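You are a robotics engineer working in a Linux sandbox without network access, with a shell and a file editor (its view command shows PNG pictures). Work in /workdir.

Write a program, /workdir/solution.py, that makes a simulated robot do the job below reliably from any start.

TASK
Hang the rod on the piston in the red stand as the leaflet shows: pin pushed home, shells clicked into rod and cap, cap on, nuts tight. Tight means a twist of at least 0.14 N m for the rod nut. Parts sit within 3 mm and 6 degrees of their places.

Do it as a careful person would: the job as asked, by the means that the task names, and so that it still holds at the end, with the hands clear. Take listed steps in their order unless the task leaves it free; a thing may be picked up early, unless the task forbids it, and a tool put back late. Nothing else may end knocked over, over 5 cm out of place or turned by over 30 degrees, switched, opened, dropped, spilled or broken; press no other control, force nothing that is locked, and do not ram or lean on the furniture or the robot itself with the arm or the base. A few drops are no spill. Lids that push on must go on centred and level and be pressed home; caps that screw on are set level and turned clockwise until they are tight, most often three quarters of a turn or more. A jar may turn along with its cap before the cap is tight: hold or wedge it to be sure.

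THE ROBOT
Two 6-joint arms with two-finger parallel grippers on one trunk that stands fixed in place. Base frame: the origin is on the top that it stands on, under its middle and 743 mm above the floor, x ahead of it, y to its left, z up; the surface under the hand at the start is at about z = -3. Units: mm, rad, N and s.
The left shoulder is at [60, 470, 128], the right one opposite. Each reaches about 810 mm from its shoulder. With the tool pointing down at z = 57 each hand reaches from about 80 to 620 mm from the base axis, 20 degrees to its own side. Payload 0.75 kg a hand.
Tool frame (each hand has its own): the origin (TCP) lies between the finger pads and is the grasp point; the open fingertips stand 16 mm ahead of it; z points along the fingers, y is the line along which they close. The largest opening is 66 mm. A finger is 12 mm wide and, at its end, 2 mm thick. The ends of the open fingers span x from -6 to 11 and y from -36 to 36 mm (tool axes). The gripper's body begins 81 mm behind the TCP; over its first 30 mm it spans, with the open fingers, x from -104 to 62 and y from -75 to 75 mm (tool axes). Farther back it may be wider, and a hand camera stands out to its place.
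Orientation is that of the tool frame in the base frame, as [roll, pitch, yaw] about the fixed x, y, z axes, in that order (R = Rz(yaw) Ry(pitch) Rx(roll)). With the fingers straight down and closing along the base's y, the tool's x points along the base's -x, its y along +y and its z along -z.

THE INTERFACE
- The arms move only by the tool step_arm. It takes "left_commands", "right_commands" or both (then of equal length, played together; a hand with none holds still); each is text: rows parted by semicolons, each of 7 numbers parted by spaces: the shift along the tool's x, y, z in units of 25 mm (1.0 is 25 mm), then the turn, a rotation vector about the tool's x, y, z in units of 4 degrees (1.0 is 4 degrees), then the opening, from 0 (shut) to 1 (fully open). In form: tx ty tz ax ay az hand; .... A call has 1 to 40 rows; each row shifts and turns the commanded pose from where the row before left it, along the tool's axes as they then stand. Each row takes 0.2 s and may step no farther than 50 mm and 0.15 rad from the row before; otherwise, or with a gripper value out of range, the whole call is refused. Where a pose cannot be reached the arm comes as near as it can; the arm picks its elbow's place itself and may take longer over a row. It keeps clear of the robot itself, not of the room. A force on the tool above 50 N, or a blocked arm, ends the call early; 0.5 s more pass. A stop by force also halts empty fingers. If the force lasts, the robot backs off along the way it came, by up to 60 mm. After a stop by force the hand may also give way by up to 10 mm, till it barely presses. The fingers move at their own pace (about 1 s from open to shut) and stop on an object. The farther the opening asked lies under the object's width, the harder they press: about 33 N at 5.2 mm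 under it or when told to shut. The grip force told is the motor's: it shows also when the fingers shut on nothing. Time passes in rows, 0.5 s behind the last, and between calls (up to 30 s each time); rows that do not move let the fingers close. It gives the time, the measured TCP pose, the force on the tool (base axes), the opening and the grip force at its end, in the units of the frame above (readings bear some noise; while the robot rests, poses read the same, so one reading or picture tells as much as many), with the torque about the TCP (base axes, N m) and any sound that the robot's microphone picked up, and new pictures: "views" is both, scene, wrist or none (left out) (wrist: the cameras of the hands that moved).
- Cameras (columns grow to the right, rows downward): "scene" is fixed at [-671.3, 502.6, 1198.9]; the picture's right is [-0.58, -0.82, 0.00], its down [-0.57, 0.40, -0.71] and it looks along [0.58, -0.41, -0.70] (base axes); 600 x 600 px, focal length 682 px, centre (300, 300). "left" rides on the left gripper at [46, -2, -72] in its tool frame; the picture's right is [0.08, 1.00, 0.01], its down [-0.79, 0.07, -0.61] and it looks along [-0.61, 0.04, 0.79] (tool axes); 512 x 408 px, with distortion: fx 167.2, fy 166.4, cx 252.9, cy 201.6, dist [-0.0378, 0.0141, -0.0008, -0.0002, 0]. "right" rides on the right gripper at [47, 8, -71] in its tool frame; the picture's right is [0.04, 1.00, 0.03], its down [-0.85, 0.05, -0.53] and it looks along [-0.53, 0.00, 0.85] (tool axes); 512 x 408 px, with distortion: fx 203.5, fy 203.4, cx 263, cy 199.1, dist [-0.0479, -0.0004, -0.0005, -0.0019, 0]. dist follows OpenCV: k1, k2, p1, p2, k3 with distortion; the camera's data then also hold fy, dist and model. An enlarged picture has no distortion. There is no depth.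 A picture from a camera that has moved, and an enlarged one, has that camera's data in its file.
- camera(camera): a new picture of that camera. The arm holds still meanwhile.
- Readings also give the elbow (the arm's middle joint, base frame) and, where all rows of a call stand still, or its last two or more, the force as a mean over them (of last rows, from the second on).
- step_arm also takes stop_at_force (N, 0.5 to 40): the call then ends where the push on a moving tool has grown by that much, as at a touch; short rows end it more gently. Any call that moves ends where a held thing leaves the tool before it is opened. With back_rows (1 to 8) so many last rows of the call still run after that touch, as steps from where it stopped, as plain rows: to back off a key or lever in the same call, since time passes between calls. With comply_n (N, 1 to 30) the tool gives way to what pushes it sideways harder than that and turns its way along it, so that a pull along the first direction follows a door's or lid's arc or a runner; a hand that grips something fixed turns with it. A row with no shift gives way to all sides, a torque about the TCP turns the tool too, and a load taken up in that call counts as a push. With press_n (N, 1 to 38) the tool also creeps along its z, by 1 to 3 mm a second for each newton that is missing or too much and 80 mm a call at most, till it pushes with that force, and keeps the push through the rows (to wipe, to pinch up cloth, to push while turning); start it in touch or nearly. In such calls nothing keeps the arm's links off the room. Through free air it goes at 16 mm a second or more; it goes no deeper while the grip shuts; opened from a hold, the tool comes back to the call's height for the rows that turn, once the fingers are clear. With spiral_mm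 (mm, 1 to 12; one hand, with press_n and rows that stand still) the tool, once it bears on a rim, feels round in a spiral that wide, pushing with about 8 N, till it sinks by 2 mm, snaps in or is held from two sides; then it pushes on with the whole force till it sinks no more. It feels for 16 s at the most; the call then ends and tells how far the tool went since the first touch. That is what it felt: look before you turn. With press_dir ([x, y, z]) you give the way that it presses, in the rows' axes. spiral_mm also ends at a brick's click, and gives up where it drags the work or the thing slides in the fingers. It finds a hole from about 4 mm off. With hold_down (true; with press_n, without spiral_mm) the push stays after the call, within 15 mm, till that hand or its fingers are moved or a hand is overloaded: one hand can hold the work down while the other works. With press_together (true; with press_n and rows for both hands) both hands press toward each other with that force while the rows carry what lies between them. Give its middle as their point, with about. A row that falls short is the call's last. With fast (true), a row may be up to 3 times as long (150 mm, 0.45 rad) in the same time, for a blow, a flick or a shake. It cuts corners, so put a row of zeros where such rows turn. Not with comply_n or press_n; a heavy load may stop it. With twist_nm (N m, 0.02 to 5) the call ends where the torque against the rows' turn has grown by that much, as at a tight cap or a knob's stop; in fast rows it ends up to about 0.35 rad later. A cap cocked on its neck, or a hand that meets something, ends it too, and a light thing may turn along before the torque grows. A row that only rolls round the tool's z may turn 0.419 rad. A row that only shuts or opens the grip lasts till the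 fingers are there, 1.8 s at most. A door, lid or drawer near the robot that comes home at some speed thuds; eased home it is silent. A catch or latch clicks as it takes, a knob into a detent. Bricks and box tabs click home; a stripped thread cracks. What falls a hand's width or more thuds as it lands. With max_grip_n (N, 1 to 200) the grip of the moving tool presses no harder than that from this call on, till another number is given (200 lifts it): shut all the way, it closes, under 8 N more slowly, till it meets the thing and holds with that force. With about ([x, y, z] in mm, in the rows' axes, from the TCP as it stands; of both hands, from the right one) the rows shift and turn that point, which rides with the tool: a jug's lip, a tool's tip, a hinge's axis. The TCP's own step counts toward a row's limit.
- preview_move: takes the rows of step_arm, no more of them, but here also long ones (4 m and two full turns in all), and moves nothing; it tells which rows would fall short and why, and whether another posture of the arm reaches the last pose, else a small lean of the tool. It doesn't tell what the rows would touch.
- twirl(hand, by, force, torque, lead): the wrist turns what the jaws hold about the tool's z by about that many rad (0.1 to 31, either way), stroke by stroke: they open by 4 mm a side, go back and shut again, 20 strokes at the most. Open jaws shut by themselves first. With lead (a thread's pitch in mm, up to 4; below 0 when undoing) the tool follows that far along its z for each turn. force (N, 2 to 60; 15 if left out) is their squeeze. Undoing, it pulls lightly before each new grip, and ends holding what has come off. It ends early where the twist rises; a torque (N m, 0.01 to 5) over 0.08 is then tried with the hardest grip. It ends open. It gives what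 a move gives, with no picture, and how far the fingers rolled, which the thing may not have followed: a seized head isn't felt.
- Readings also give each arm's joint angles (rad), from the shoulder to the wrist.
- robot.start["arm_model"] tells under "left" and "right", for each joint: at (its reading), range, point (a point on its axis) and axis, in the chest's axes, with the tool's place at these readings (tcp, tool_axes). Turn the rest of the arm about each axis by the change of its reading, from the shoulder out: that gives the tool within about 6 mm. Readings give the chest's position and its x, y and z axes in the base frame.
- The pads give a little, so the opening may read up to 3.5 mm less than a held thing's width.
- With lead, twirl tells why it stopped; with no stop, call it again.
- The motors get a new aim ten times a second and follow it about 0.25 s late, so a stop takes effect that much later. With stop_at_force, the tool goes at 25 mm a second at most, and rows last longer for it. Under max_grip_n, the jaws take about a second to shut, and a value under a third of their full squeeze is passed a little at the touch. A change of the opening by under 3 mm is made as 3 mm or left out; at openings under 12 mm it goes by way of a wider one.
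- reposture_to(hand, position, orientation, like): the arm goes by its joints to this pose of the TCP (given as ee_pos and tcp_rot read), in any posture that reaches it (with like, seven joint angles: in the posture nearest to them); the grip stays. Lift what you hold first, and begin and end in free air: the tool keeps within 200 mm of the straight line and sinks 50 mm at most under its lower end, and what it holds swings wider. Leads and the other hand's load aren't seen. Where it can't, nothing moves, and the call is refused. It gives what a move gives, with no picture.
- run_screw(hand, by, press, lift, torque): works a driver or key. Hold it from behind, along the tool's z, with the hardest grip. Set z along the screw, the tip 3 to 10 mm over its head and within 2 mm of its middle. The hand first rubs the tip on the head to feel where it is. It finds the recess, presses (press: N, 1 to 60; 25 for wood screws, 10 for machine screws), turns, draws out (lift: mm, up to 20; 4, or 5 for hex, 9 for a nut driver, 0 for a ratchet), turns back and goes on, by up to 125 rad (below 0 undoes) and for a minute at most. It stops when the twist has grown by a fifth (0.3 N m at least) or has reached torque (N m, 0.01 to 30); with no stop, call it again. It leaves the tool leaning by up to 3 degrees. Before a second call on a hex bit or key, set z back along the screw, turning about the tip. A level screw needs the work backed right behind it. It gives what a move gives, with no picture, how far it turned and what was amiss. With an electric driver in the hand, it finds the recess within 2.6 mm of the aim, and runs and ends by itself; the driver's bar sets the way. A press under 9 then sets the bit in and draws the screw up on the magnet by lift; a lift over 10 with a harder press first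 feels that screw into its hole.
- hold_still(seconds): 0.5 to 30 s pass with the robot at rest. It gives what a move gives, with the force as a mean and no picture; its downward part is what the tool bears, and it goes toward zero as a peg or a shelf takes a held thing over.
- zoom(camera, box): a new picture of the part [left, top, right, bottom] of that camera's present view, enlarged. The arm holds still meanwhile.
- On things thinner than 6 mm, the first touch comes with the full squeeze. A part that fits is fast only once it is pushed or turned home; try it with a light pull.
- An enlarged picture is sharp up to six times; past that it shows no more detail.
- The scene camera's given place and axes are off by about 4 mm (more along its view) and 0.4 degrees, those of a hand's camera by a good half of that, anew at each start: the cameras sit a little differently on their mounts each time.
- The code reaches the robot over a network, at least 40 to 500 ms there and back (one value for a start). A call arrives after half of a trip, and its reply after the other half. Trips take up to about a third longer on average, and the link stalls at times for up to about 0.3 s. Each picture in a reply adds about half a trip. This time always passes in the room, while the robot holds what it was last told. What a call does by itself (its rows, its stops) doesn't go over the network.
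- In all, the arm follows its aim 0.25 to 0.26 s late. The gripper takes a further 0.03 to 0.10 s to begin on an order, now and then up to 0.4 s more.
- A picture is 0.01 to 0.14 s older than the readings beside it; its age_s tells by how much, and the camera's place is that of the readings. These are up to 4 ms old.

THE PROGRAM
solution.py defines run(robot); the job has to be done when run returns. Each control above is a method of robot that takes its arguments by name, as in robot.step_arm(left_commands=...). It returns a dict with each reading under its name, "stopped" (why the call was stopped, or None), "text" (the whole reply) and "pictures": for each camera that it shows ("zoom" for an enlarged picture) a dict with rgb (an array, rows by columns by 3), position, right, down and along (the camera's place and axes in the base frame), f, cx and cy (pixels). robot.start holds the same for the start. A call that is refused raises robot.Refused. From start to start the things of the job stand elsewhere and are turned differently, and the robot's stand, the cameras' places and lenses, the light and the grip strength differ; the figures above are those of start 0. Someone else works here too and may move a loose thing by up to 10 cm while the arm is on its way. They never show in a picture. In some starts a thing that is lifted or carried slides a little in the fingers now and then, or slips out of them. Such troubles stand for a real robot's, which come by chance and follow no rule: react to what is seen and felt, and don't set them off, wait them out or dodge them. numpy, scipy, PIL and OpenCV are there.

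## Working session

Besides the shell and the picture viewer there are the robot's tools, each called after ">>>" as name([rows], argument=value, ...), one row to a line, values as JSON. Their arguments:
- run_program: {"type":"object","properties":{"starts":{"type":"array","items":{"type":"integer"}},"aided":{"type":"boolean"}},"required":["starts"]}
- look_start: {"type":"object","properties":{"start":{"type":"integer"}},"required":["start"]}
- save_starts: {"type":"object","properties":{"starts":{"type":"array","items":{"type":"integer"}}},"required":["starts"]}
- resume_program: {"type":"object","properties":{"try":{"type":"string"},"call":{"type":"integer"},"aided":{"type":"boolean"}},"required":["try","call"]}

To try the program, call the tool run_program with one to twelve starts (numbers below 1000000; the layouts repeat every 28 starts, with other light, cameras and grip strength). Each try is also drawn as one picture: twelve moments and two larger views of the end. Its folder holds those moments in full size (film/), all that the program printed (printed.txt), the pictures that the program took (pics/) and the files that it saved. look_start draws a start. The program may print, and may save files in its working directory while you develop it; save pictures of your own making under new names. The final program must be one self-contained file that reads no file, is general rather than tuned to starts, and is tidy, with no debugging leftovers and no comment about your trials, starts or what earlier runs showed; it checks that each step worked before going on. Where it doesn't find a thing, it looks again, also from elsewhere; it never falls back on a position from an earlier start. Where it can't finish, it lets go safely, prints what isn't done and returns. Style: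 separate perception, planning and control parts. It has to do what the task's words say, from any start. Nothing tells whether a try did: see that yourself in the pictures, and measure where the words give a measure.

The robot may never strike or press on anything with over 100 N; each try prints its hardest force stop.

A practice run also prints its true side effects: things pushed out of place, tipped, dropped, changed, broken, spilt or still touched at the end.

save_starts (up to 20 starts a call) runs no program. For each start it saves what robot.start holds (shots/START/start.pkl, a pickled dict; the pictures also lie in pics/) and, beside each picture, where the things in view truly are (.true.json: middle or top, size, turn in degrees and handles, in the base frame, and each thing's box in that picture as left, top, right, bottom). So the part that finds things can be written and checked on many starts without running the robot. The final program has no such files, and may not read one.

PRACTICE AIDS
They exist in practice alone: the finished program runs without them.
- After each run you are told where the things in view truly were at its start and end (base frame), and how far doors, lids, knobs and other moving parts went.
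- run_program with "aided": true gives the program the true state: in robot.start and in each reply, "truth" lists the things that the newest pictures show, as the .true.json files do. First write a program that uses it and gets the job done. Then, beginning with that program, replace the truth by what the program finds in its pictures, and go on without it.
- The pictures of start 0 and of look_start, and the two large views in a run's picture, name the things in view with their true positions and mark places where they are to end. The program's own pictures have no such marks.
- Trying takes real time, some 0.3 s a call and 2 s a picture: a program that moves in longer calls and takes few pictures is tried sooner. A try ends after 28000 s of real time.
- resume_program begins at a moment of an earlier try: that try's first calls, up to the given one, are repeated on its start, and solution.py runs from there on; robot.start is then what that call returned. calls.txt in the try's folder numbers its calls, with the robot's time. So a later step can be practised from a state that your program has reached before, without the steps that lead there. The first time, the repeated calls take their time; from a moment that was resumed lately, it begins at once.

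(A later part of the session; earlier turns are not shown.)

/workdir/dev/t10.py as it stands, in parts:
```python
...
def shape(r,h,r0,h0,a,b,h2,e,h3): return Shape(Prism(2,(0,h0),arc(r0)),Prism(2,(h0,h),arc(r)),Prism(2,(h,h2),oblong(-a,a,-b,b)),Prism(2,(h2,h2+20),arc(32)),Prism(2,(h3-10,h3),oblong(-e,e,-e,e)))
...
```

```bash
cd /workdir; cat dev/dbg.py | cut -c1-260; sed -n 180,505p runs/030_start10/out.txt | grep -v -E "fit|settle|travel|nutlook|grip nut" | cut -c1-200
```

```text
"""development hooks: logs, overlays, checkpoints"""
import sys,os,time,pickle,glob,functools,traceback
import lib
from lib import *
np.set_printoptions(precision=2,suppress=True,linewidth=200)
S=dict(n=0,calls=0,t=0,out=None,quiet=0,truth={})
def log(*a): print('[%d %.0fs c%.0f]'%(S['calls'],S['t'],time.process_time()),*[' '.join(str(x).split()) if isinstance(x,np.ndarray) else ('%.2f'%x if isinstance(x,float) else x) for x in a],file=S['out'] or sys.stdout)
def tw(T): return untwist(T)*[1,1,1,57.3,57.3,57.3]
def overlay(f,s=1.):
    ims=[]
    for e in f.searches:
        v=f.views[e.index];im=cv2.resize((255*(v.rgb/255.)**.7).astype(np.uint8),None,fx=s,fy=s,interpolation=cv2.INTER_CUBIC)
        for (u,w),n,o in zip((e.uv+.5)*s-.5,e.normals,getattr(e,'found',e.length*0)/np.maximum(e.length,1e-3)):
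            cv2.line(im,(int((u-1.5*n[1])*16),int((w+1.5*n[0])*16)),(int((u+1.5*n[1])*16),int((w-1.5*n[0])*16)),(0,255,0) if o>.4 else (255,0,255),1,cv2.LINE_AA,4)
        ims.append(im)
    ims+=[v.rgb for i,v in enumerate(f.views) if i not in [e.index for e in f.searches]]
    return np.hstack([cv2.resize(i,(i.shape[1]*410//i.shape[0],410),interpolation=cv2.INTER_AREA) for i in ims[:4]])
class Rec:
    def __init__(s,robot): s.robot=robot;s.start=robot.start;s.Refused=robot.Refused;s.f=open('log.pkl','wb');s.put('start',{},robot.start)
    def __getstate__(s): return {}
    def __setstate__(s,d): pass
    def put(s,n,k,r):
        pickle.dump((n,S['calls'],k,{a:b for a,b in r.items() if a!='pictures'}),s.f);s.f.flush();S['t']=r.get('t',S['t'])
        if r.get('pictures') and r.get('truth'): S['seen']=r['truth'];A=S.setdefault('all',[]);A+=[t for t in r['truth'] if not any(t['name']==o['name'] and norm(np.subtract(t['centre'],o['centre']))<5 for o in A)]
        x=[l for l in r['text'].split('\n') if not l.startswith(('left_','right_','chest','t:','picture','saved')) and 'joints allow' not in l and l.strip()]
        if x and n not in('start','zoom','camera'): log('  >>',n,' | '.join(x)[:300])
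    def __getattr__(s,n):
        def f(**k):
            S['calls']+=1;r=getattr(s.robot,n)(**k);s.put(n,k,r);return r
        return f
def wrap_(cls,name,after):
    f=getattr(cls,name)
    @functools.wraps(f)
    def g(self,*a,**k):
        c=S['calls'];r=f(self,*a,**k);after(self,r,S['calls']-c,*a,**k);return r
    setattr(cls,name,g)
def fit_after(f,r,n,*a,**k):
    if S['quiet']: return
    S['n']+=1;who=sys._getframe(2).f_code.co_name;who=sys._getframe(3).f_code.co_name if who=='measure' else who;c=S.get('cell');nm=[p.name for p in ([c.kit.leaflet,*c.kit.fixed,*c.kit.loose] if c else []) if p.shape is f.shape]
    log('fit%d'%S['n'],who,*nm,'sc',float(f.score),[e.count for e in f.searches],f.x[:6]*[1,1,1,57.3,57.3,57.3],'sl',np.array([norm(f.slides[e.index])*e.pixel for e in f.searches]),*(['k',float(f.size)] if abs(f.size-1)>1e-3 else []))
    if S['out'] and f.views: cv2.imwrite('fit%03d.jpg'%S['n'],overlay(f)[...,::-1])
def install():
    wrap_(Fit,'__init__',fit_after)
    wrap_(Arm,'settle',lambda a,r,n,T,point=TIP,*x,**k:log('settle',a.hand,n,'err',apply(a.pose(),point)-apply(T,point),'deg',gap(a.pose(),T)[1]*57.3))
    wrap_(Arm,'push',lambda a,r,n,T,d,f,point=TIP,*x,**k:log('push',a.hand,n,'missing',float(r),'err',apply(a.pose(),point)-apply(T,point),'deg',gap(a.pose(),T)[1]*57.3,'F',a.link.readings[a.hand+'_wrist_force']))
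    wrap_(Calibration,'learn',lambda c,r,n,m:r or log('cal rejected',c.kin.hand,m(c.x)))
    wrap_(Cell,'travel',lambda c,r,n,a,q:n and log('travel',a.hand,a.q,a.pose()[:3,3].round()))
def begin(robot):
    S['out']=open('out.txt','w',buffering=1);install();return Rec(robot)
def save(obj,name):
    for v in S['cell'].bench.views: v.cache.clear()
    pickle.dump((obj,S['calls'],S['t'],S['n']),open('ck_%s.pkl'%name,'wb'));log('CHECKPOINT',name,'call',S['calls'])
def resume(robot):
    """loads the checkpoint that was saved at this moment of an earlier try"""
    for f in sorted(glob.glob('/workdir/runs/*/ck_*.key'),reverse=True):
        t,p=pickle.load(open(f,'rb'))
        if abs(t-robot.start['t'])<3 and norm(p-np.r_[robot.start['left_ee_pos'],robot.start['right_ee_pos']])<3:
            obj,S['calls'],S['t'],S['n']=pickle.load(open(f[:-3]+'pkl','rb'));c=S['cell']=getattr(obj,'cell',obj)
            log('resumed',f,t-robot.start['t']);c.link.robot=robot;c.link.readings={**c.link.readings,**robot.start};return obj,f.split('ck_')[-1][:-4]
    raise RuntimeError('no checkpoint')
_save=save
def save(obj,name):
    r=S['cell'].link.readings;pickle.dump((r['t'],np.r_[r['left_ee_pos'],r['right_ee_pos']]),open('ck_%s.key'%name,'wb'));_save(obj,name)
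def truth(*names):
    for t in S.get('seen',[]):
        if t['name'].split()[-1] in names: log('   TRUTH',t['name'],t['centre'],t['yaw'],t['tilt'],t['foot_top_z'])
def err():
    e=sys.exc_info();log('ERROR',repr(e[1])[:200],' < '.join('%s:%d'%(f.name,f.lineno) for f in traceback.extract_tb(e[2])[::-1] if f.name!='g'))
def rel():
    ps=[t for t in S.get('seen',[])+S.get('all',[]) if t['name'].endswith('piston')]
    if ps: log('   TRUTH',' '.join('%s%s y%d t%d'%(t['name'].split()[-1],(np.subtract(t['centre'],ps[0]['centre'])).astype(int),t['yaw']-ps[0]['yaw'],t['tilt']) for t in S['seen'] if t is not ps[0] and norm(np.subtract(t['centre'],ps[0]['centre'])[:2])<70))
def load(r):
    f=open(f'/workdir/runs/{r}/log.pkl','rb');L=[]
    try:
        while 1: L.append(pickle.load(f))
    except EOFError: return L
[493 890s c111] CHECKPOINT 7 call 493
[517 958s c116] align nut in rod [ 0.14 -29.27 164.55 1.55 -0.65 -120.42] w 11.80
[523 964s c117] align nut in rod [ 0.44 -30.61 155.8 -0.31 -0.17 -120.11] w 11.80
[540 985s c117] push right 7 missing 6.96 err [0.08 0.13 6.96] deg 0.57 F [0.9, 0.6, 8.8]
[547 1001s c117] stroke peak 0.12 12 5/11.8 5 8
[550 1001s c118] ERROR Failed('the nut is not on its stud') require:33 < start_nut:2570 < <lambda>:2332 < attempt:2343
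[550 1001s c118]    TRUTH rod[ 1 -1 73] y180 t1 pin[0 0 3] y270 t90 cap[  1  -3 139] y0 t179 shell[  1  -3 135] y179 t179 shell[  1  -2 112] y-1 t1 nut[  5 -28 160] y-1 t15
[578 1065s c122] align nut in rod [ 1.92 -30.32 162.34 -0.26 -0.61 60.43] w 11.80
[589 1076s c122] align nut in rod [ 0.19 -29.29 156.18 0.07 0.01 60.03] w 11.80
[597 1087s c122] push left 7 missing 5.47 err [0.34 0.29 5.47] deg 0.44 F [1.0, -4.4, 11.7]
[603 1101s c122] stroke peak 0.10 6 6 9
[606 1101s c123]    TRUTH rod[ 1 -1 73] y180 t1 pin[0 0 3] y270 t90 cap[  1  -3 139] y0 t179 shell[  1  -3 135] y180 t179 shell[  1  -2 112] y-1 t1 nut[  4 -33 158] y217 t1
[606 1101s c123] DONE first nut on
[606 1101s c123] CHECKPOINT 8 call 606
[637 1177s c127] align nut in rod [ -1.6 32.53 163.68 -2.03 1.25 179.5 ] w 11.80
[642 1182s c127] align nut in rod [ 0.15 28.9 156.23 0.26 -0.03 -179.71] w 11.80
[654 1198s c127] push right 7 missing 5.13 err [-0.18 0.19 5.13] deg 0.80 F [-1.1, -5.6, 2.8]
[659 1209s c127] ERROR Failed('the right arm cannot move straight there') line:1682 < slide:1686 < let_go:2164 < stroke:2284 < start_nut:2568 < <lambda>:2333 < attempt:2343
[659 1209s c127]    TRUTH rod[ 1 -1 73] y180 t1 pin[0 0 3] y270 t90 cap[  1  -3 139] y0 t179 shell[  1  -3 135] y180 t179 shell[  1  -2 112] y-1 t1 nut[  4 -33 158] y217 t1 nut[ -1  25 165] y300 t2
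[662 1214s c128]    TRUTH rod[ 1 -1 73] y180 t1 pin[0 0 3] y270 t90 cap[  1  -3 139] y0 t179 shell[  1  -3 135] y180 t179 shell[  1  -2 112] y-1 t1 nut[  4 -33 158] y217 t1 nut[ -1  25 165] y300 t2
[662 1214s c128] DONE second nut on
[662 1214s c128] CHECKPOINT 9 call 662
[680 1253s c130] stroke peak 0.09 9 6 2 8 6 1 9
[699 1294s c132] stroke peak 0.12 5 11 4 9
[722 1339s c133] stroke peak 0.10 10 5 9 9
[741 1381s c134] stroke peak 0.10 9 2 6 7
[766 1429s c136] stroke peak 0.08 7 8 5 3
[792 1478s c137] stroke peak 0.34 8 4 10 10 17 13/11.8 11/11.8 33
[795 1478s c138]    TRUTH rod[ 1  0 73] y-180 t1 pin[0 0 3] y-90 t90 cap[  1  -1 139] y-1 t179 shell[  1  -1 135] y-181 t179 shell[  1  -1 112] y-1 t1 nut[  0 -30 152] y-112 t1 nut[  2  29 159] y-246 
[795 1478s c138] DONE first nut run down
[795 1478s c138] CHECKPOINT 10 call 795
[824 1573s c142] stroke peak 0.12 7 8 10 11
[846 1629s c142] stroke peak 0.09 8 8 8 5
[863 1669s c144] stroke peak 0.08 7 5 6 7
[882 1711s c145] stroke peak 0.12 11 5 8 8
[905 1757s c146] stroke peak 0.07 7 5 6 7
[937 1811s c147] stroke peak 0.13 5 8 8 8 5 7 6 10 13 8/11.8 5 6 8 10 7 7 12 6/11.8 6/11.8
[957 1852s c148] stroke peak 0.29 15 14/11.8 23/11.8 23/11.8 24/12.0 25/12.0 28/12.2 26/12.5
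[959 1852s c148]    TRUTH rod[ 0  0 73] y-180 t0 pin[-1  0  3] y-89 t90 cap[  0   0 139] y0 t180 shell[  0   0 135] y-180 t180 shell[  0   0 112] y0 t0 nut[ -1 -30 153] y-111 t0 nut[  2  29 153] y-236
[959 1852s c148] DONE second nut run down
[959 1852s c148] CHECKPOINT 11 call 959
[982 1913s c151] stroke peak 0.30 30
[985 1913s c152]    TRUTH rod[ 0  0 73] y-179 t0 pin[-1  0  3] y-89 t90 cap[  0   0 139] y0 t180 shell[  0   0 135] y-180 t180 shell[  0   0 112] y0 t0 nut[ -1 -30 152] y-117 t0 nut[  2  29 153] y-236
[985 1913s c152] DONE first nut tight
[985 1913s c152] CHECKPOINT 12 call 985
[1006 1943s c154] stroke peak 0.31 30
[1009 1943s c155]    TRUTH rod[ 0  0 73] y-180 t0 pin[-1  0  3] y-90 t90 cap[  0   0 139] y0 t180 shell[  0   0 135] y-180 t180 shell[  0   0 112] y0 t0 nut[ -2 -29 153] y-117 t0 nut[  2  30 152] y-23
[1009 1943s c155] DONE second nut tight
[1009 1943s c155] CHECKPOINT 13 call 1009
[1024 1974s c155] push left 2 missing 0.07 err [ 0.47 -0.45 0.07] deg 0.26 F [-0.5, -0.6, 2.9]
[1025 1976s c155] grip rod left dw -0.04
[1033 1988s c156] inspect rod in stand [-0.5 0.42 41.29 -0.03 -0.01 -0.82]
[1033 1988s c156]    TRUTH rod[ 0 -1 73] y180 t0 pin[0 0 3] y270 t90 cap[  0  -1 139] y0 t180 shell[  0  -1 135] y179 t180 shell[  0  -1 112] y0 t0 nut[  3 -30 152] y243 t0 nut[ -2  28 153] y123 t0
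[1033 1988s c156] DONE rod set straight
[1033 1988s c156] CHECKPOINT 14 call 1033
[1050 2016s c157] push left 4 missing 0.21 err [-0.2 -0.11 0.2 ] deg 0.16 F [-1.0, -3.6, -4.7]
[1052 2019s c157]    TRUTH rod[ 0 -1 73] y180 t0 pin[0 0 3] y270 t90 cap[  0  -1 139] y0 t180 shell[  0  -1 135] y179 t180 shell[  0  -1 112] y0 t0 nut[  3 -30 152] y243 t0 nut[ -2  28 153] y123 t0
[1052 2019s c157] DONE pin checked
[1052 2019s c157] CHECKPOINT 15 call 1052
[1056 2033s c157] END
```

```bash
cd /workdir; ls runs/030_start10 | grep -v -E "^fit|^ck_"; cat runs/030_start10/printed.txt | cut -c1-300 | tail -30; echo; sed -n '/CHECKPOINT 7/,$p' runs/030_start36/out.txt | grep -v -E "fit|settle|travel" | cut -c1-200 | head -50
```

```text
calls.txt
film
film.png
log.pkl
out.txt
pics
printed.txt
solution.py
Trouble: the robot refused reposture_to: it found no way there; nothing moved.
Trouble: the nut is not on its stud.
Trouble: the right arm cannot move straight there.

[646 1168s c135] CHECKPOINT 7 call 646
[666 1208s c138] grip nut left dw -0.16
[674 1225s c140] align nut in rod [ 0.43 -29.68 164.93 -0.78 0.23 -179.76] w 12.10
[684 1236s c140] align nut in rod [ -0.82 -30.82 159.93 -1.71 0.58 179.58] w 12.10
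[695 1252s c141] push left 6 missing 7.64 err [-0.2 0.23 7.64] deg 0.54 F [1.2, -0.6, 10.9]
[695 1252s c141] ERROR Failed('the nut does not go onto its stud') require:33 < start_nut:2567 < <lambda>:2332 < attempt:2343
[695 1252s c141]    TRUTH rod[ 0  2 74] y0 t1 pin[-1  0  3] y-275 t90 cap[  0   3 142] y0 t179 shell[  0   3 115] y-180 t1 shell[  0   3 138] y-180 t179 nut[  2  35 168] y-1 t3
[708 1280s c143] align nut in rod [ -0.58 -30. 167.17 -0.8 0.77 121.45] w 12.10
[714 1287s c143] align nut in rod [ 0.27 -30.4 160.33 0.2 -0.08 119.71] w 12.10
[723 1300s c143] push left 6 missing 7.08 err [-0.04 0.79 7.08] deg 0.40 F [1.6, -2.4, 12.9]
[723 1300s c143] ERROR Failed('the nut does not go onto its stud') require:33 < start_nut:2567 < <lambda>:2332 < attempt:2343
[723 1300s c143]    TRUTH rod[ 0  1 74] y0 t1 pin[0 0 3] y-269 t90 cap[  0   2 142] y0 t179 shell[  0   1 115] y-180 t1 shell[  0   2 138] y-180 t179 nut[  1  33 168] y-61 t2
[731 1319s c144] cal rejected left [ 6.94 -3.72 1.47 -3.29 -5.63 -6.73]
[738 1333s c146] align nut in rod [ 0.12 -29.99 164.31 1.36 0.64 -120.09] w 12.10
[745 1341s c146] align nut in rod [ -0.11 -30.43 159.53 0.2 0.24 -120.22] w 12.10
[753 1353s c146] push left 6 missing 7.47 err [ 0.2 -0.27 7.47] deg 0.36 F [0.2, 2.7, 5.0]
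[753 1353s c146] ERROR Failed('the nut does not go onto its stud') require:33 < start_nut:2567 < <lambda>:2332 < attempt:2343
[753 1353s c146]    TRUTH rod[ 0  2 74] y0 t1 pin[0 0 3] y-266 t90 cap[  0   3 142] y0 t179 shell[  0   3 115] y-180 t1 shell[  0   3 138] y-180 t179 nut[  1  34 168] y-301 t1
[761 1375s c149] cal rejected left [ 1.73 3.76 -6.82 4.77 -2.09 -7.85]
[770 1387s c149] push left 6 missing -0.08 err [ 0.31 0.2 -0.08] deg 0.13 F [1.6, -0.5, 2.1]
[773 1394s c149] RELOCATED nut [383.22 97.89 2.28]
[776 1399s c151] cal rejected left [ 2.33 4.85 -7.26 5.4 -1.59 -7.91]
[789 1414s c151] grip nut left dw -0.16
[800 1447s c153] align nut in rod [ 1.02 -28.28 163.81 0.25 0.42 119.14] w 12.10
[813 1461s c154] align nut in rod [ -0.47 -29.98 156.78 -0.09 -0.55 120.3 ] w 12.10
[827 1480s c154] push left 6 missing 7.52 err [0.36 0.64 7.52] deg 0.48 F [0.9, 1.7, 7.7]
[827 1480s c154] ERROR Failed('the nut does not go onto its stud') require:33 < start_nut:2567 < <lambda>:2332 < attempt:2343
[827 1480s c154]    TRUTH rod[ 0  1 74] y0 t1 pin[0 0 3] y-273 t90 cap[ -1   2 142] y0 t179 shell[  0   1 115] y-180 t1 shell[ -1   2 138] y-180 t179 nut[  1  32 165] y-58 t1
[842 1518s c157] align nut in rod [ 0.03 -28.18 163.99 0.65 0.23 179.14] w 12.10
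[848 1524s c157] align nut in rod [ -0.22 -29.55 160.41 0.33 -0.24 179.92] w 12.10
[857 1538s c157] push left 6 missing 8.47 err [-0.09 -0.67 8.47] deg 0.41 F [-0.1, -1.4, 12.1]
[857 1538s c157] ERROR Failed('the nut does not go onto its stud') require:33 < start_nut:2567 < <lambda>:2332 < attempt:2343
[857 1538s c157]    TRUTH rod[ 0  2 74] y0 t1 pin[-1  0  3] y-269 t90 cap[  0   3 142] y-1 t179 shell[  0   2 115] y-180 t1 shell[  0   3 138] y-180 t179 nut[  2  33 168] y1 t2
[867 1564s c158] cal rejected left [ 6.58 -3.02 0.99 -2.49 -6.08 -6.59]
[873 1579s c160] align nut in rod [ -1.3 -30.06 161.09 0.24 0.18 -121.42] w 12.10
[878 1584s c161] align nut in rod [ 0.4 -30.15 160.07 0.11 -0.21 -119.82] w 12.10
[886 1597s c161] push left 6 missing 7.24 err [-0.29 -0.45 7.24] deg 0.32 F [-1.2, 1.0, 6.6]
[886 1597s c161] ERROR Failed('the nut does not go onto its stud') require:33 < start_nut:2567 < <lambda>:2332 < attempt:2343
[886 1597s c161]    TRUTH rod[ 0  1 74] y0 t1 pin[-1  0  3] y-272 t90 cap[  0   1 142] y0 t179 shell[  0   1 115] y-180 t1 shell[  0   1 138] y-180 t179 nut[  1  32 168] y-299 t1
[912 1642s c164] push left 8 missing 0.75 err [ 0.74 -1.1 0.75] deg 0.44 F [-2.5, 3.1, 6.8]
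[915 1648s c164] RELOCATED nut [392.26 -1.42 3.11]
[915 1648s c164] ERROR Failed('a step keeps failing') attempt:2347 < run:31
[915 1648s c164]    TRUTH rod[ 0  2 74] y0 t1 pin[-1  1  3] y-269 t90 cap[  0   3 142] y0 t179 shell[  0   3 115] y-180 t1 shell[  0   3 138] y-180 t179
[917 1652s c164] GAVE UP
[922 1677s c164] END
```

```bash
cd /workdir; sed -n '/CHECKPOINT 7/,$p' runs/030_start36/out.txt | grep -E "fit|align|push|settle" | cut -c1-170 | sed -n 5,45p
```

```text
[674 1225s c139] fit187 measure_base rod sc 0.48 [199, 123, 245] [-0.04 0.11 -0.02 0.24 -0.26 -0.05] sl [1.44 0.83 0.73]
[674 1225s c139] fit188 align nut sc 0.41 [113, 108, 46] [-0.68 0.56 -1.65 0.01 0.24 0.38] sl [0.03 0.04 0.03]
[674 1225s c139] fit189 align nut sc 0.41 [112, 108, 46] [-0.7 0.51 -1.63 -0.09 0.43 1.17] sl [0.02 0.03 0.03]
[674 1225s c140] fit190 align nut sc 0.42 [112, 108, 46] [-0.01 0.01 0.03 0.22 0.07 0.21] sl [0.01 0.03 0.05]
[674 1225s c140] fit191 align nut sc 0.43 [109, 108, 44] [-1.12 0.72 -1.48 0.13 0.44 1.82] sl [0.33 0.15 0.27]
[674 1225s c140] fit192 align nut sc 0.41 [112, 108, 46] [ 0.41 -0.25 -0.12 -0.05 -0.02 0.08] sl [0. 0.01 0.05]
[674 1225s c140] align nut in rod [ 0.43 -29.68 164.93 -0.78 0.23 -179.76] w 12.10
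[681 1236s c140] settle left 6 err [ 0.02 0.06 -0.02] deg 0.25
[684 1236s c140] fit193 measure_base rod sc 0.48 [193, 120, 247] [ 0.08 0.07 -0.05 -0.08 0.02 1.05] sl [1.69 0.8 1.06]
[684 1236s c140] fit194 align nut sc 0.38 [110, 104, 46] [ 0.26 0.22 -0.12 0.17 0.44 0.09] sl [0.18 0.11 0.17]
[684 1236s c140] fit195 align nut sc 0.41 [110, 106, 46] [ 0.26 0.24 -0.11 0.41 1.08 0.37] sl [0.18 0.09 0.16]
[684 1236s c140] fit196 align nut sc 0.42 [110, 108, 46] [-0. 0.03 0.02 0.09 0.19 0.09] sl [0.18 0.1 0.16]
[684 1236s c140] fit197 align nut sc 0.42 [109, 108, 42] [ 0.17 0.26 -0.1 0.88 2.23 1.13] sl [0.16 0.08 0.14]
[684 1236s c140] fit198 align nut sc 0.43 [109, 106, 42] [-0. 0.01 0.01 0.02 -0.03 0.1 ] sl [0.2 0.09 0.17]
[684 1236s c140] align nut in rod [ -0.82 -30.82 159.93 -1.71 0.58 179.58] w 12.10
[689 1245s c141] settle left 4 err [ 0.11 -0.22 -0.22] deg 0.11
[695 1252s c141] push left 6 missing 7.64 err [-0.2 0.23 7.64] deg 0.54 F [1.2, -0.6, 10.9]
[708 1280s c143] fit199 measure_base rod sc 0.51 [57, 310, 248] [ 0.38 0.02 0.03 -0.42 0.3 -0.12] sl [0.69 1.25 1.09]
[708 1280s c143] fit200 align nut sc 0.51 [110, 100, 83] [ 0. -1.29 -0.45 0.4 0.42 -0.21] sl [0.25 0.2 0.07]
[708 1280s c143] align nut in rod [ -0.58 -30. 167.17 -0.8 0.77 121.45] w 12.10
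[711 1287s c143] settle left 2 err [-0.3 0.18 0.32] deg 0.23
[714 1287s c143] fit201 measure_base rod sc 0.52 [39, 153, 257] [ 0.29 -0.03 0.11 -0.07 -0.06 0.01] sl [0.66 1.06 1.02]
[714 1287s c143] fit202 align nut sc 0.49 [111, 99, 91] [ 0.03 -0.13 0.11 0.08 -0.03 -0.08] sl [0.13 0.13 0.04]
[714 1287s c143] align nut in rod [ 0.27 -30.4 160.33 0.2 -0.08 119.71] w 12.10
[717 1292s c143] settle left 2 err [0.16 0.17 0.9 ] deg 0.48
[723 1300s c143] push left 6 missing 7.08 err [-0.04 0.79 7.08] deg 0.40 F [1.6, -2.4, 12.9]
[738 1333s c145] fit203 measure_base rod sc 0.47 [218, 167, 252] [-0.08 -0.05 0.03 0.18 -0.17 0.14] sl [0.14 0.89 1.22]
[738 1333s c145] fit204 align nut sc 0.42 [110, 68, 85] [ 0.1 0.58 0.05 -0.47 0.14 -0.44] sl [0.3 0.07 0.3 ]
[738 1333s c145] fit205 align nut sc 0.41 [108, 72, 81] [ 0.15 0.54 0.01 -1.08 0.17 -1. ] sl [0.28 0.04 0.29]
[738 1333s c145] fit206 align nut sc 0.41 [109, 72, 81] [ 0.01 -0. -0.01 -0.08 -0.02 -0.14] sl [0.28 0.05 0.29]
[738 1333s c145] fit207 align nut sc 0.41 [111, 72, 83] [ 0.2 0.5 -0.02 -1.43 0.04 -1.55] sl [0.26 0.04 0.27]
[738 1333s c146] fit208 align nut sc 0.41 [109, 72, 82] [-0.01 -0. 0.01 -0.07 0.09 -0.01] sl [0.26 0.04 0.27]
[738 1333s c146] align nut in rod [ 0.12 -29.99 164.31 1.36 0.64 -120.09] w 12.10
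[742 1341s c146] settle left 3 err [ 0.2 0.16 -0.49] deg 0.17
[745 1341s c146] fit209 measure_base rod sc 0.47 [205, 168, 248] [-0.01 0.04 0.01 -0.06 -0. -0.01] sl [0.33 0.8 1.26]
[745 1341s c146] fit210 align nut sc 0.42 [110, 67, 85] [-0.13 -0.01 0.01 -0.02 0.05 -0.13] sl [0.27 0.07 0.25]
[745 1341s c146] fit211 align nut sc 0.42 [111, 68, 83] [-0.11 -0.03 0.01 -0.13 0.1 -0.44] sl [0.26 0.07 0.24]
[745 1341s c146] fit212 align nut sc 0.42 [111, 67, 83] [-0. 0. -0. -0. 0.03 -0.09] sl [0.25 0.06 0.24]
[745 1341s c146] fit213 align nut sc 0.42 [112, 68, 83] [-0.08 -0.06 -0.02 -0.45 0.23 -1.08] sl [0.23 0.04 0.22]
[745 1341s c146] fit214 align nut sc 0.42 [112, 68, 83] [-0.01 0.01 0. 0.04 0.03 -0.05] sl [0.22 0.03 0.22]
[745 1341s c146] align nut in rod [ -0.11 -30.43 159.53 0.2 0.24 -120.22] w 12.10
```

```bash
cd /workdir; cat src/12_edges.py; sed -n '/^class Part/,$p' src/13_parts.py
```

```text
FAINT, CLEAR, SURE = 0.2, 0.26, 0.45  # scores of a fit that may be right, can be used, and leaves no doubt


class EdgeSearch:
    """Contours that a view shows near a body's edges, and how those edges move with the body's pose."""

    def __init__(self, fit, index):
        view, T = fit.views[index], fit.T
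        points, tangents = fit.shape.seen(view, T)
        self.index, self.points, self.count = index, points, len(points)
        if not self.count:
            return
        arms = (points - fit.pivot) * fit.size
        world = apply(T, fit.pivot + arms)
        self.uv = view.project(world)
        lens = np.stack([view.project(world + 0.01 * axis) - self.uv for axis in T[:3, :3].T], axis=2) / 0.01
        along = np.einsum('nij,nj->ni', lens, tangents)
        self.normals = unit(along) @ np.array([[0, 1], [-1, 0]])
        across = np.einsum('ni,nij->nj', self.normals, lens)
        self.J = np.column_stack([across, np.cross(arms, across), np.sum(arms * across, axis=1)])
        self.pixel = np.median(view.pixel_size(world))
        self.length = np.minimum(norm(along) * self.pixel, 1)
        reach = 2.5 * norm(self.J @ fit.doubt).mean() + (0.4 + 2.5 * fit.slack) / self.pixel
        self.find_contours(view, int(np.clip(reach, 3, 70)) + 2)

    def find_contours(self, view, reach):
        """Keeps the four best contours across each edge point: their offsets in pixels and their strengths."""
        steps = np.arange(-reach, reach + 1)
        grid = (self.uv[:, None] + steps[:, None] * self.normals[:, None]).astype(np.float32)
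        field = cv2.remap(view.contours(), grid, None, cv2.INTER_LINEAR)
        u, v = self.normals.T[..., None]
        profile = np.sqrt(np.maximum(field[..., 0] * (u * u - v * v) + field[..., 1] * 2 * u * v, 0))
        a, b, c = profile[:, :-2], profile[:, 1:-1], profile[:, 2:]
        peaks = np.where((b > a) & (b >= c), b, 0)
        best = np.argsort(-peaks * np.exp(-(steps[1:-1] / reach) ** 2), axis=1)[:, :4]
        offsets = steps[1:-1] + np.clip((c - a) / np.maximum(4 * b - 2 * a - 2 * c, 1e-6), -0.5, 0.5)
        self.offsets, peaks = np.take_along_axis(offsets, best, 1), np.take_along_axis(peaks, best, 1)
        self.strengths = peaks ** 2 / (peaks ** 2 + 1) * (0.6 + 0.4 * peaks / (peaks + 4))

    def support(self, moves, width):
        """How well each contour suits edges moved by so many pixels."""
        return self.strengths * np.exp(-0.5 * ((self.offsets - moves[..., None]) / width) ** 2)

    def rate(self, moves, width):
        """Summed support for many sets of moves."""
        table = self.support(np.arange(-80, 81)[:, None], max(width / self.pixel, 1)).max(-1) * self.length
        rows = np.clip(moves + 80.5, 0, 160).astype(int)
        return table[rows, np.arange(self.count)].sum(1)


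class Fit:
    """The pose at which a body's edges lie on the contours of some views.

    The spread gives the doubt in the first guess: three shifts and three turns, along the body's
    axes and about a pivot, and its size. Each view may itself be off by slack mm; the views come
    back set right. The score is the share of the edges that were found.
    """

    def __init__(self, shape, views, T, spread, slack=0.3, pivot=None):
        self.shape, self.views, self.slack = shape, list(views), slack
        self.pivot = shape.middle if pivot is None else np.asarray(pivot, float)
        self.spread = np.r_[spread, 1e-5][:7]
        self.x, self.doubt, self.slides = np.zeros(7), np.diag(self.spread), np.zeros((len(views), 2))
        self.T, self.size, self.score, self.count = T, 1., 0., 0
        for stage in (self.explore, self.explore, self.register, self.refine, self.refine):
            searches = [EdgeSearch(self, index) for index in range(len(views))]
            self.searches = [s for s in searches if s.count >= 8]
            if not self.searches:
                return
            self.x = self.x + stage()
            self.T = T @ shift(self.pivot) @ twist(self.x) @ shift(-self.pivot)
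            self.size = 1 + self.x[6]

    def explore(self):
        """Random search that closes in on the best supported pose."""
        random = np.random.default_rng(0)
        mean, root, length = np.zeros(7), self.doubt, sum(s.length.sum() for s in self.searches)
        for _ in range(4):
            trials = mean + random.standard_normal((300, 7)) @ root.T
            width = max(0.3 * np.mean([norm(s.J @ root).mean() * s.pixel for s in self.searches]), self.slack)
            merit = sum(s.rate(trials @ s.J.T, width) for s in self.searches) / length
            best = trials[np.argsort(0.004 * norm((self.x + trials) / self.spread) ** 2 - merit)[:20]]
            mean = np.average(best, axis=0, weights=1 / np.arange(1, 21))
            root = np.linalg.cholesky(np.cov(best.T) * 0.8 + root @ root.T * 0.06)
        self.doubt = np.linalg.cholesky(root @ root.T + self.doubt @ self.doubt.T * 0.04)
        return mean

    def register(self):
        """Slides each view on its own to where it suits the body best."""
        grid = np.mgrid[-2.5:2.6:0.25, -2.5:2.6:0.25].reshape(2, -1).T
        for s in self.searches:
            slides = grid * self.slack / s.pixel
            merit = s.rate(slides @ s.normals.T, 0.3) / s.length.sum() - 0.006 * norm(grid) ** 2
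            self.slide(s.index, slides[np.argmax(merit)])
        return np.zeros(7)

    def slide(self, index, pixels):
        self.views[index] = self.views[index].slid(pixels)
        self.slides[index] += pixels

    def seen_by(self, index):
        """The body's pose if one of the views was right all along."""
        view = self.views[index]
        return shift(view.T[:3, :2] @ view.offset * view.pixel_size(apply(self.T, self.pivot))) @ self.T

    def refine(self):
        """Least squares on the nearest contours."""
        so_far = np.concatenate([self.x] + [self.slides[s.index] for s in self.searches])
        n = len(so_far)
        prior = 1 / np.r_[self.spread, np.repeat([self.slack / s.pixel for s in self.searches], 2)] ** 2
        step = np.zeros(n)
        for width in (2.5, 2.5, 1.8, 1.3, 1, 1):
            H, g, found = np.diag(prior), -prior * so_far, 0
            for i, s in enumerate(self.searches):
                J = np.pad(s.J, ((0, 0), (0, n - 7)))
                J[:, 7 + 2 * i:9 + 2 * i] = s.normals
                noise = np.hypot(0.6, 0.12 / s.pixel)
                support = s.support(J @ step, width * noise)
                offsets = s.offsets[np.arange(s.count), support.argmax(1)]
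                s.found = support.max(1) * s.length
                weighted = J.T * s.found * min(1, 60 / s.count) / noise ** 2
                H, g, found = H + weighted @ J, g + weighted @ offsets, found + s.found.sum()
            step = np.linalg.solve(H, g)
        for s, pixels in zip(self.searches, step[7:].reshape(-1, 2)):
            self.slide(s.index, pixels)
        self.count = sum(s.length.sum() for s in self.searches)
        self.score = found / self.count
        self.doubt = np.linalg.cholesky(np.linalg.inv(H)[:7, :7])
        return step[:7]
class Part:
    """A thing on the bench and where it was last known to be."""

    def __init__(self, name, solids, weight=0., balance=(0, 0, 0), twins=(), rests=()):
        self.name, self.solids = name, solids
        self.twins = [np.eye(4), *twins]  # turns after which it looks the same
        self.rests = list(rests) or [np.eye(4)]  # the ways in which it can lie, the most usual first
        self.unit_load = weight, np.array(balance, float)
        self.T, self.base, self.seat = None, None, None
        self.lost = True  # it has to be looked for before it can be used
        self.resize(1.)

    def resize(self, size):
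        self.size, self.shape = size, Shape(*self.solids, size=size)
        self.weight, self.balance = self.unit_load[0] * size ** 3, self.unit_load[1] * size
        self.extent, points = norm(self.shape.high - self.shape.low), self.shape.edges[:, 0]
        self.outline = points[np.unique(np.round(points / 9), axis=0, return_index=True)[1]]

    def corners(self):
        return apply(self.T, self.shape.corners)

    def middle(self):
        return apply(self.T, self.shape.middle)

    def lying(self, rest, height=0.):
        """Its pose when it lies in one of its ways, with its middle over the origin."""
        x, y, _ = apply(rest, self.shape.middle)
        return shift([-x, -y, height - apply(rest, self.shape.corners)[:, 2].min()]) @ rest

    def ways(self, count=None):
        """Its poses in the most usual ways to lie, on the bench and on a plate or a rest."""
        return [self.lying(rest, height) for rest in self.rests[:count] for height in (0, PLATE_HEIGHT * self.size)]

    def offset(self, T):
        """Its shift and turn from pose T, in the axes of that pose."""
        return min((untwist(inv(T) @ self.T @ twin) for twin in self.twins), key=lambda x: norm(x[3:]))

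    def found(self, T, base=None):
        """Notes its pose, and the part with which it moves from now on, if any."""
        self.T, self.lost, self.base, self.seat = T, False, base, base and inv(base.T) @ T


def lying_spread(T, length, angle):
    """The doubt in a pose, along its own axes, for a thing that can only have slid over the bench."""
    upright = np.abs(T[2, :3]) > 0.7
    return np.r_[np.where(upright, 0.5, length), np.where(upright, angle, 0.02)]


def measure(part, views, T, spread, slack, pivot=None):
    """Fits a part near pose T, or farther off if that suits it clearly better. A part that does not show is lost."""
    fit = Fit(part.shape, views, T, spread, slack, pivot)
    for factor in (2, 4):
        if fit.score < SURE:
            wider = Fit(part.shape, views, T, factor * np.array(spread), slack, pivot)
            wider = Fit(part.shape, views, wider.T, spread, slack, pivot)
            fit = wider if wider.score > fit.score + 0.03 else fit
    if fit.score < CLEAR:
        part.lost = True
        raise Failed(f'the {part.name} is not where it should be')
    return fit


class Kit:
    """The parts of the job. They all come in one size."""

    def __init__(self):
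        half_turn = [turn(2, np.pi)]
        upright, flat, overturned = (turn(1, angle * DEG) for angle in (0, 90, 180))
        self.size = 1.
        self.leaflet = Part('leaflet', leaflet_solids())
        self.tray = Part('tray', tray_solids(), twins=half_turn)
        self.cradle = Part('cradle', cradle_solids(), twins=half_turn)
        self.pin_rest = Part('pin rest', pin_rest_solids(), twins=half_turn)
        self.stand = Part('stand', stand_solids(), twins=half_turn)
        self.rod = Part('rod', rod_solids(), 3.5, (0, 0, 78), half_turn, [flat])
        self.pin = Part('pin', pin_solids(), 0.9, rests=[upright, flat],
                        twins=[turn(2, i * np.pi) @ turn(0, i // 2 * 15 * DEG) for i in range(1, 48)])
        self.cap = Part('cap', cap_solids(), 1.6, (0, 0, -17), half_turn, [upright, flat, overturned])
        self.shells = [Part('shell', shell_solids(), 0.2, (0, 0, -14), half_turn, [upright, flat, overturned])
                       for _ in range(2)]
        self.nuts = [Part('nut', nut_solids(), 0.1, (0, 0, 6), [turn(2, i * np.pi / 3) for i in range(1, 6)],
                          [upright, flat, overturned]) for _ in range(2)]
        self.fixed = [self.stand, self.tray, self.cradle, self.pin_rest]
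        self.loose = [self.rod, self.pin, self.cap, *self.shells, *self.nuts]

    def resize(self, size):
        self.size = size
        for part in self.fixed + self.loose:
            part.resize(size)

    def bore(self):
        return self.stand.T @ shift(EZ * BORE_HEIGHT * self.size)

    def big_end(self):
        """The big end's middle in the rod's frame."""
        return shift(EZ * ROD_LENGTH * self.size)

    def stud(self, side, height=STUD_TOP):
        """A place on a stud in the rod's frame."""
        return shift(np.array([0, side * STUD_OFFSET, height]) * self.size)
```

```bash
cd /workdir; python3 -c "
import cv2,numpy as np
ims=[cv2.imread('runs/030_start36/fit%d.jpg'%i) for i in (193,198,201,202)]
w=min(i.shape[1] for i in ims)
cv2.imwrite('/tmp/a.jpg',np.vstack([i[:,:w] for i in ims]))"; sed -n '1,/^class Part/p' src/13_parts.py
```

```text
# Measures of a kit of size 1. Each part's x runs along the pin; z points from the piston to the nuts.
BORE_HEIGHT, BOSS_FACE = 41.9, 30.9
ROD_LENGTH, STUD_OFFSET, STUD_TOP = 124.5, 30.35, 157.6
PIN_HALF, PIN_RADIUS = 29.9, 9.45
SHELL_RADIUS, LUG_HEIGHT, CAP_HEIGHT = 22.8, 23.6, 30.7
NUT_HEIGHT, PITCH = 12.1, 1.25
PLATE_HEIGHT, PIN_REST_HEIGHT = 12., 21.5


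def both_sides(solids):
    return [solid for side in (-1, 1) for solid in solids(side)]


def stand_solids():
    """The stand with the piston, from the bench up."""
    jaw = [(49.8, 91.7), (49.8, 109.5), (16.7, 109.5), (13.7, 106.5), (13.7, 97.6)]
    return [Prism(2, (1.4, 10.55), oblong(-54.7, 54.7, -74.6, 74.6)),
            Prism(2, (11.3, 22.8), arc(46.3), arc(38.9))] + both_sides(lambda s: [
                Prism(0, (11.7 * s, BOSS_FACE * s), mirrored([(20.85, 27.2), (20.85, 51.7), (11.05, 58.35)]),
                      arc(10.75, centre=(0, BORE_HEIGHT))),
                Prism(2, (27.2, 65.7), arc(37.9, 37.5 * s, 142.5 * s) + arc(33.7, 142.5 * s, 37.5 * s)),
                Prism(0, (-12, 12), [(s * y, z) for y, z in jaw]),
                Prism(2, (11.3, 109.5), oblong(-11.8, 11.8, 49.9 * s, 61.65 * s)),
                *[Prism(2, (13.4, 17.7), hexagon(5.05, (x, 63.7 * s))) for x in (-43.8, 43.8)]])


def circlip_solids():
    """The opening in the circlip, in the stand's frame. The pin goes in along +x and stops there."""
    return [Prism(0, (BOSS_FACE + 1.2, BOSS_FACE + 1.35), arc(7.55, centre=(0, BORE_HEIGHT)))]


def rod_solids():
    """The rod, from the middle of its small end."""
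    big_end = [(13.7, 90.8), (22.8, 96.3), (37.9, 108.5), (37.9, ROD_LENGTH)] + arc(22.85, 0, -90, (0, ROD_LENGTH))
    return [Prism(0, (-11.05, 11.05), arc(13.05), arc(10.6)),
            Prism(0, (-10.4, 10.4), mirrored(big_end)),
            Prism(0, (-3, 3), mirrored([(7.05, 11), (10.7, 90.8)]))] + both_sides(lambda s: [
                Prism(0, (-8.95, 8.95), [(7.05 * s, 11), (10 * s, 9), (13.7 * s, 90.8), (10.7 * s, 90.8)]),
                Prism(2, (ROD_LENGTH, 142.5), arc(3.8, centre=(0, STUD_OFFSET * s))),
                Prism(2, (142.5, 156.6), arc(3.8, centre=(0, STUD_OFFSET * s)))])


def pin_solids(height=0.):
    outside, chamfer, inside = (arc(radius, centre=(0, height)) for radius in (PIN_RADIUS, 8.47, 5.3))
    return [Prism(0, (-28.95, 28.95), outside), Prism(0, (-PIN_HALF, PIN_HALF), chamfer, inside)]


def shell_solids():
    """A shell, from the middle of its circle, open toward +z."""
    return [Prism(0, (-9.5, 9.5), arc(SHELL_RADIUS, 0, -180) + arc(20.7, -180, 0))]


def cap_solids():
    """The cap, placed like a shell."""
    ring = mirrored([(11.1, -CAP_HEIGHT), (22.9, -20.5)] + arc(22.85, 0, -90))
    return [Prism(0, (-10.45, 10.45), ring)] + both_sides(lambda s: [
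        Prism(2, (-LUG_HEIGHT, 0), mirrored([(10.35, 22.9 * s), (10.35, 35 * s), (6.9, 37.75 * s)]),
              arc(4.2, centre=(0, STUD_OFFSET * s)))])


def nut_solids():
    """A nut, from the underside of its flange. The fingers find it narrowest along x."""
    return [Prism(2, (0, 1.5), arc(7.55), arc(4.1)), Prism(2, (1.5, NUT_HEIGHT), arc(6.9)[::4], arc(4.1))]


def box_solid(low, high):
    return Hull(corners(low, high))


def leaflet_solids():
    """The leaning sheet and its foot, from the middle of their common edge; the reader looks along +x."""
    return [Hull([(x + d, y, z) for x, z in ((0, 0), (147, 260)) for d in (0, 2) for y in (-206, 206)]),
            box_solid((0, -206, 0), (189, 206, 1))]


def tray_solids():
    return [box_solid((-19.9, -48.2, 0), (19.9, 48.2, 2.7))] + both_sides(lambda s: [
        box_solid((-11.6, 24.2 * s, 2.7), (11.6, 38 * s, 13.1)), box_solid((-11.6, 38.8 * s, 2.7), (11.6, 45.6 * s, 18.8))])


def cradle_solids():
    return [box_solid((-12, -80, 0), (12, 80, 2.7))] + both_sides(lambda s: [
        Prism(0, (-6, 6), np.add(mirrored([(24.7, 2.7), (24.7, 27), (21.7, 27), (0, 5.1)]), (42.4 * s, 0)))])


def pin_rest_solids():
    return [box_solid((-35, -18, 0), (35, 18, 2.7))] + both_sides(lambda s: [
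        Prism(0, (18 * s, 26 * s), mirrored([(11, 2.7), (11, 16.2), (8, 16.2), (0, 8.2)]))])


def finger_solid(side, width=0., margin=0.):
    """The front of a finger in the tool's frame."""
    outline = [(-1.6 - margin, 15.35 + margin, -0.15, 1.5), (8.5 + margin, 15.35 + margin, -0.15, 1.5),
               (17 + margin, -28, 4.45, 21), (-17.9 - margin, -28, 4.45, 21)]
    return Hull([(x, side * (width / 2 + y), z) for x, z, inner, outer in outline
                 for y in (inner - margin / 2, outer + margin)])


TIP = np.array([3.45, 0, 15.35])
FINGERS = {side: Shape(finger_solid(side, margin=0.8),
                       Hull([(x, side * y, z) for x, z in ((-19, -28), (19, -28), (29, -44), (29, -75), (-28, -75),
                                                           (-28, -50)) for y in (4.5, 27)])) for side in (-1, 1)}
PALM = Shape(box_solid((-20, -77, -102), (20, 77, -73)), box_solid((-116, -23, -140), (13, 23, -94)),
             box_solid((-35, -35, -220), (35, 35, -133)))
HAND_CAMERA = Shape(box_solid((-10, -10, -20), (10, 30, -1)))
LINK = Shape(box_solid((-32, -32, -30), (32, 32, 330)))
ARM_BASE = Shape(box_solid((-200, -100, -20), (100, 100, 60)))
MAST = Shape(Prism(2, (0, 500), arc(18)))
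MAST_POSE = frame([-156, 0, 470], EY, [0, 0, 100])
MAST_FOOT = Shape(Prism(2, (0, 1), arc(55.3)), Prism(2, (1, 45), arc(50)), box_solid((-34, -34, 45), (34, 34, 64.5)),
                  Prism(2, (64.5, 85), arc(32)), box_solid((-22, -22, 91), (22, 22, 101.5)))


class Part:
```

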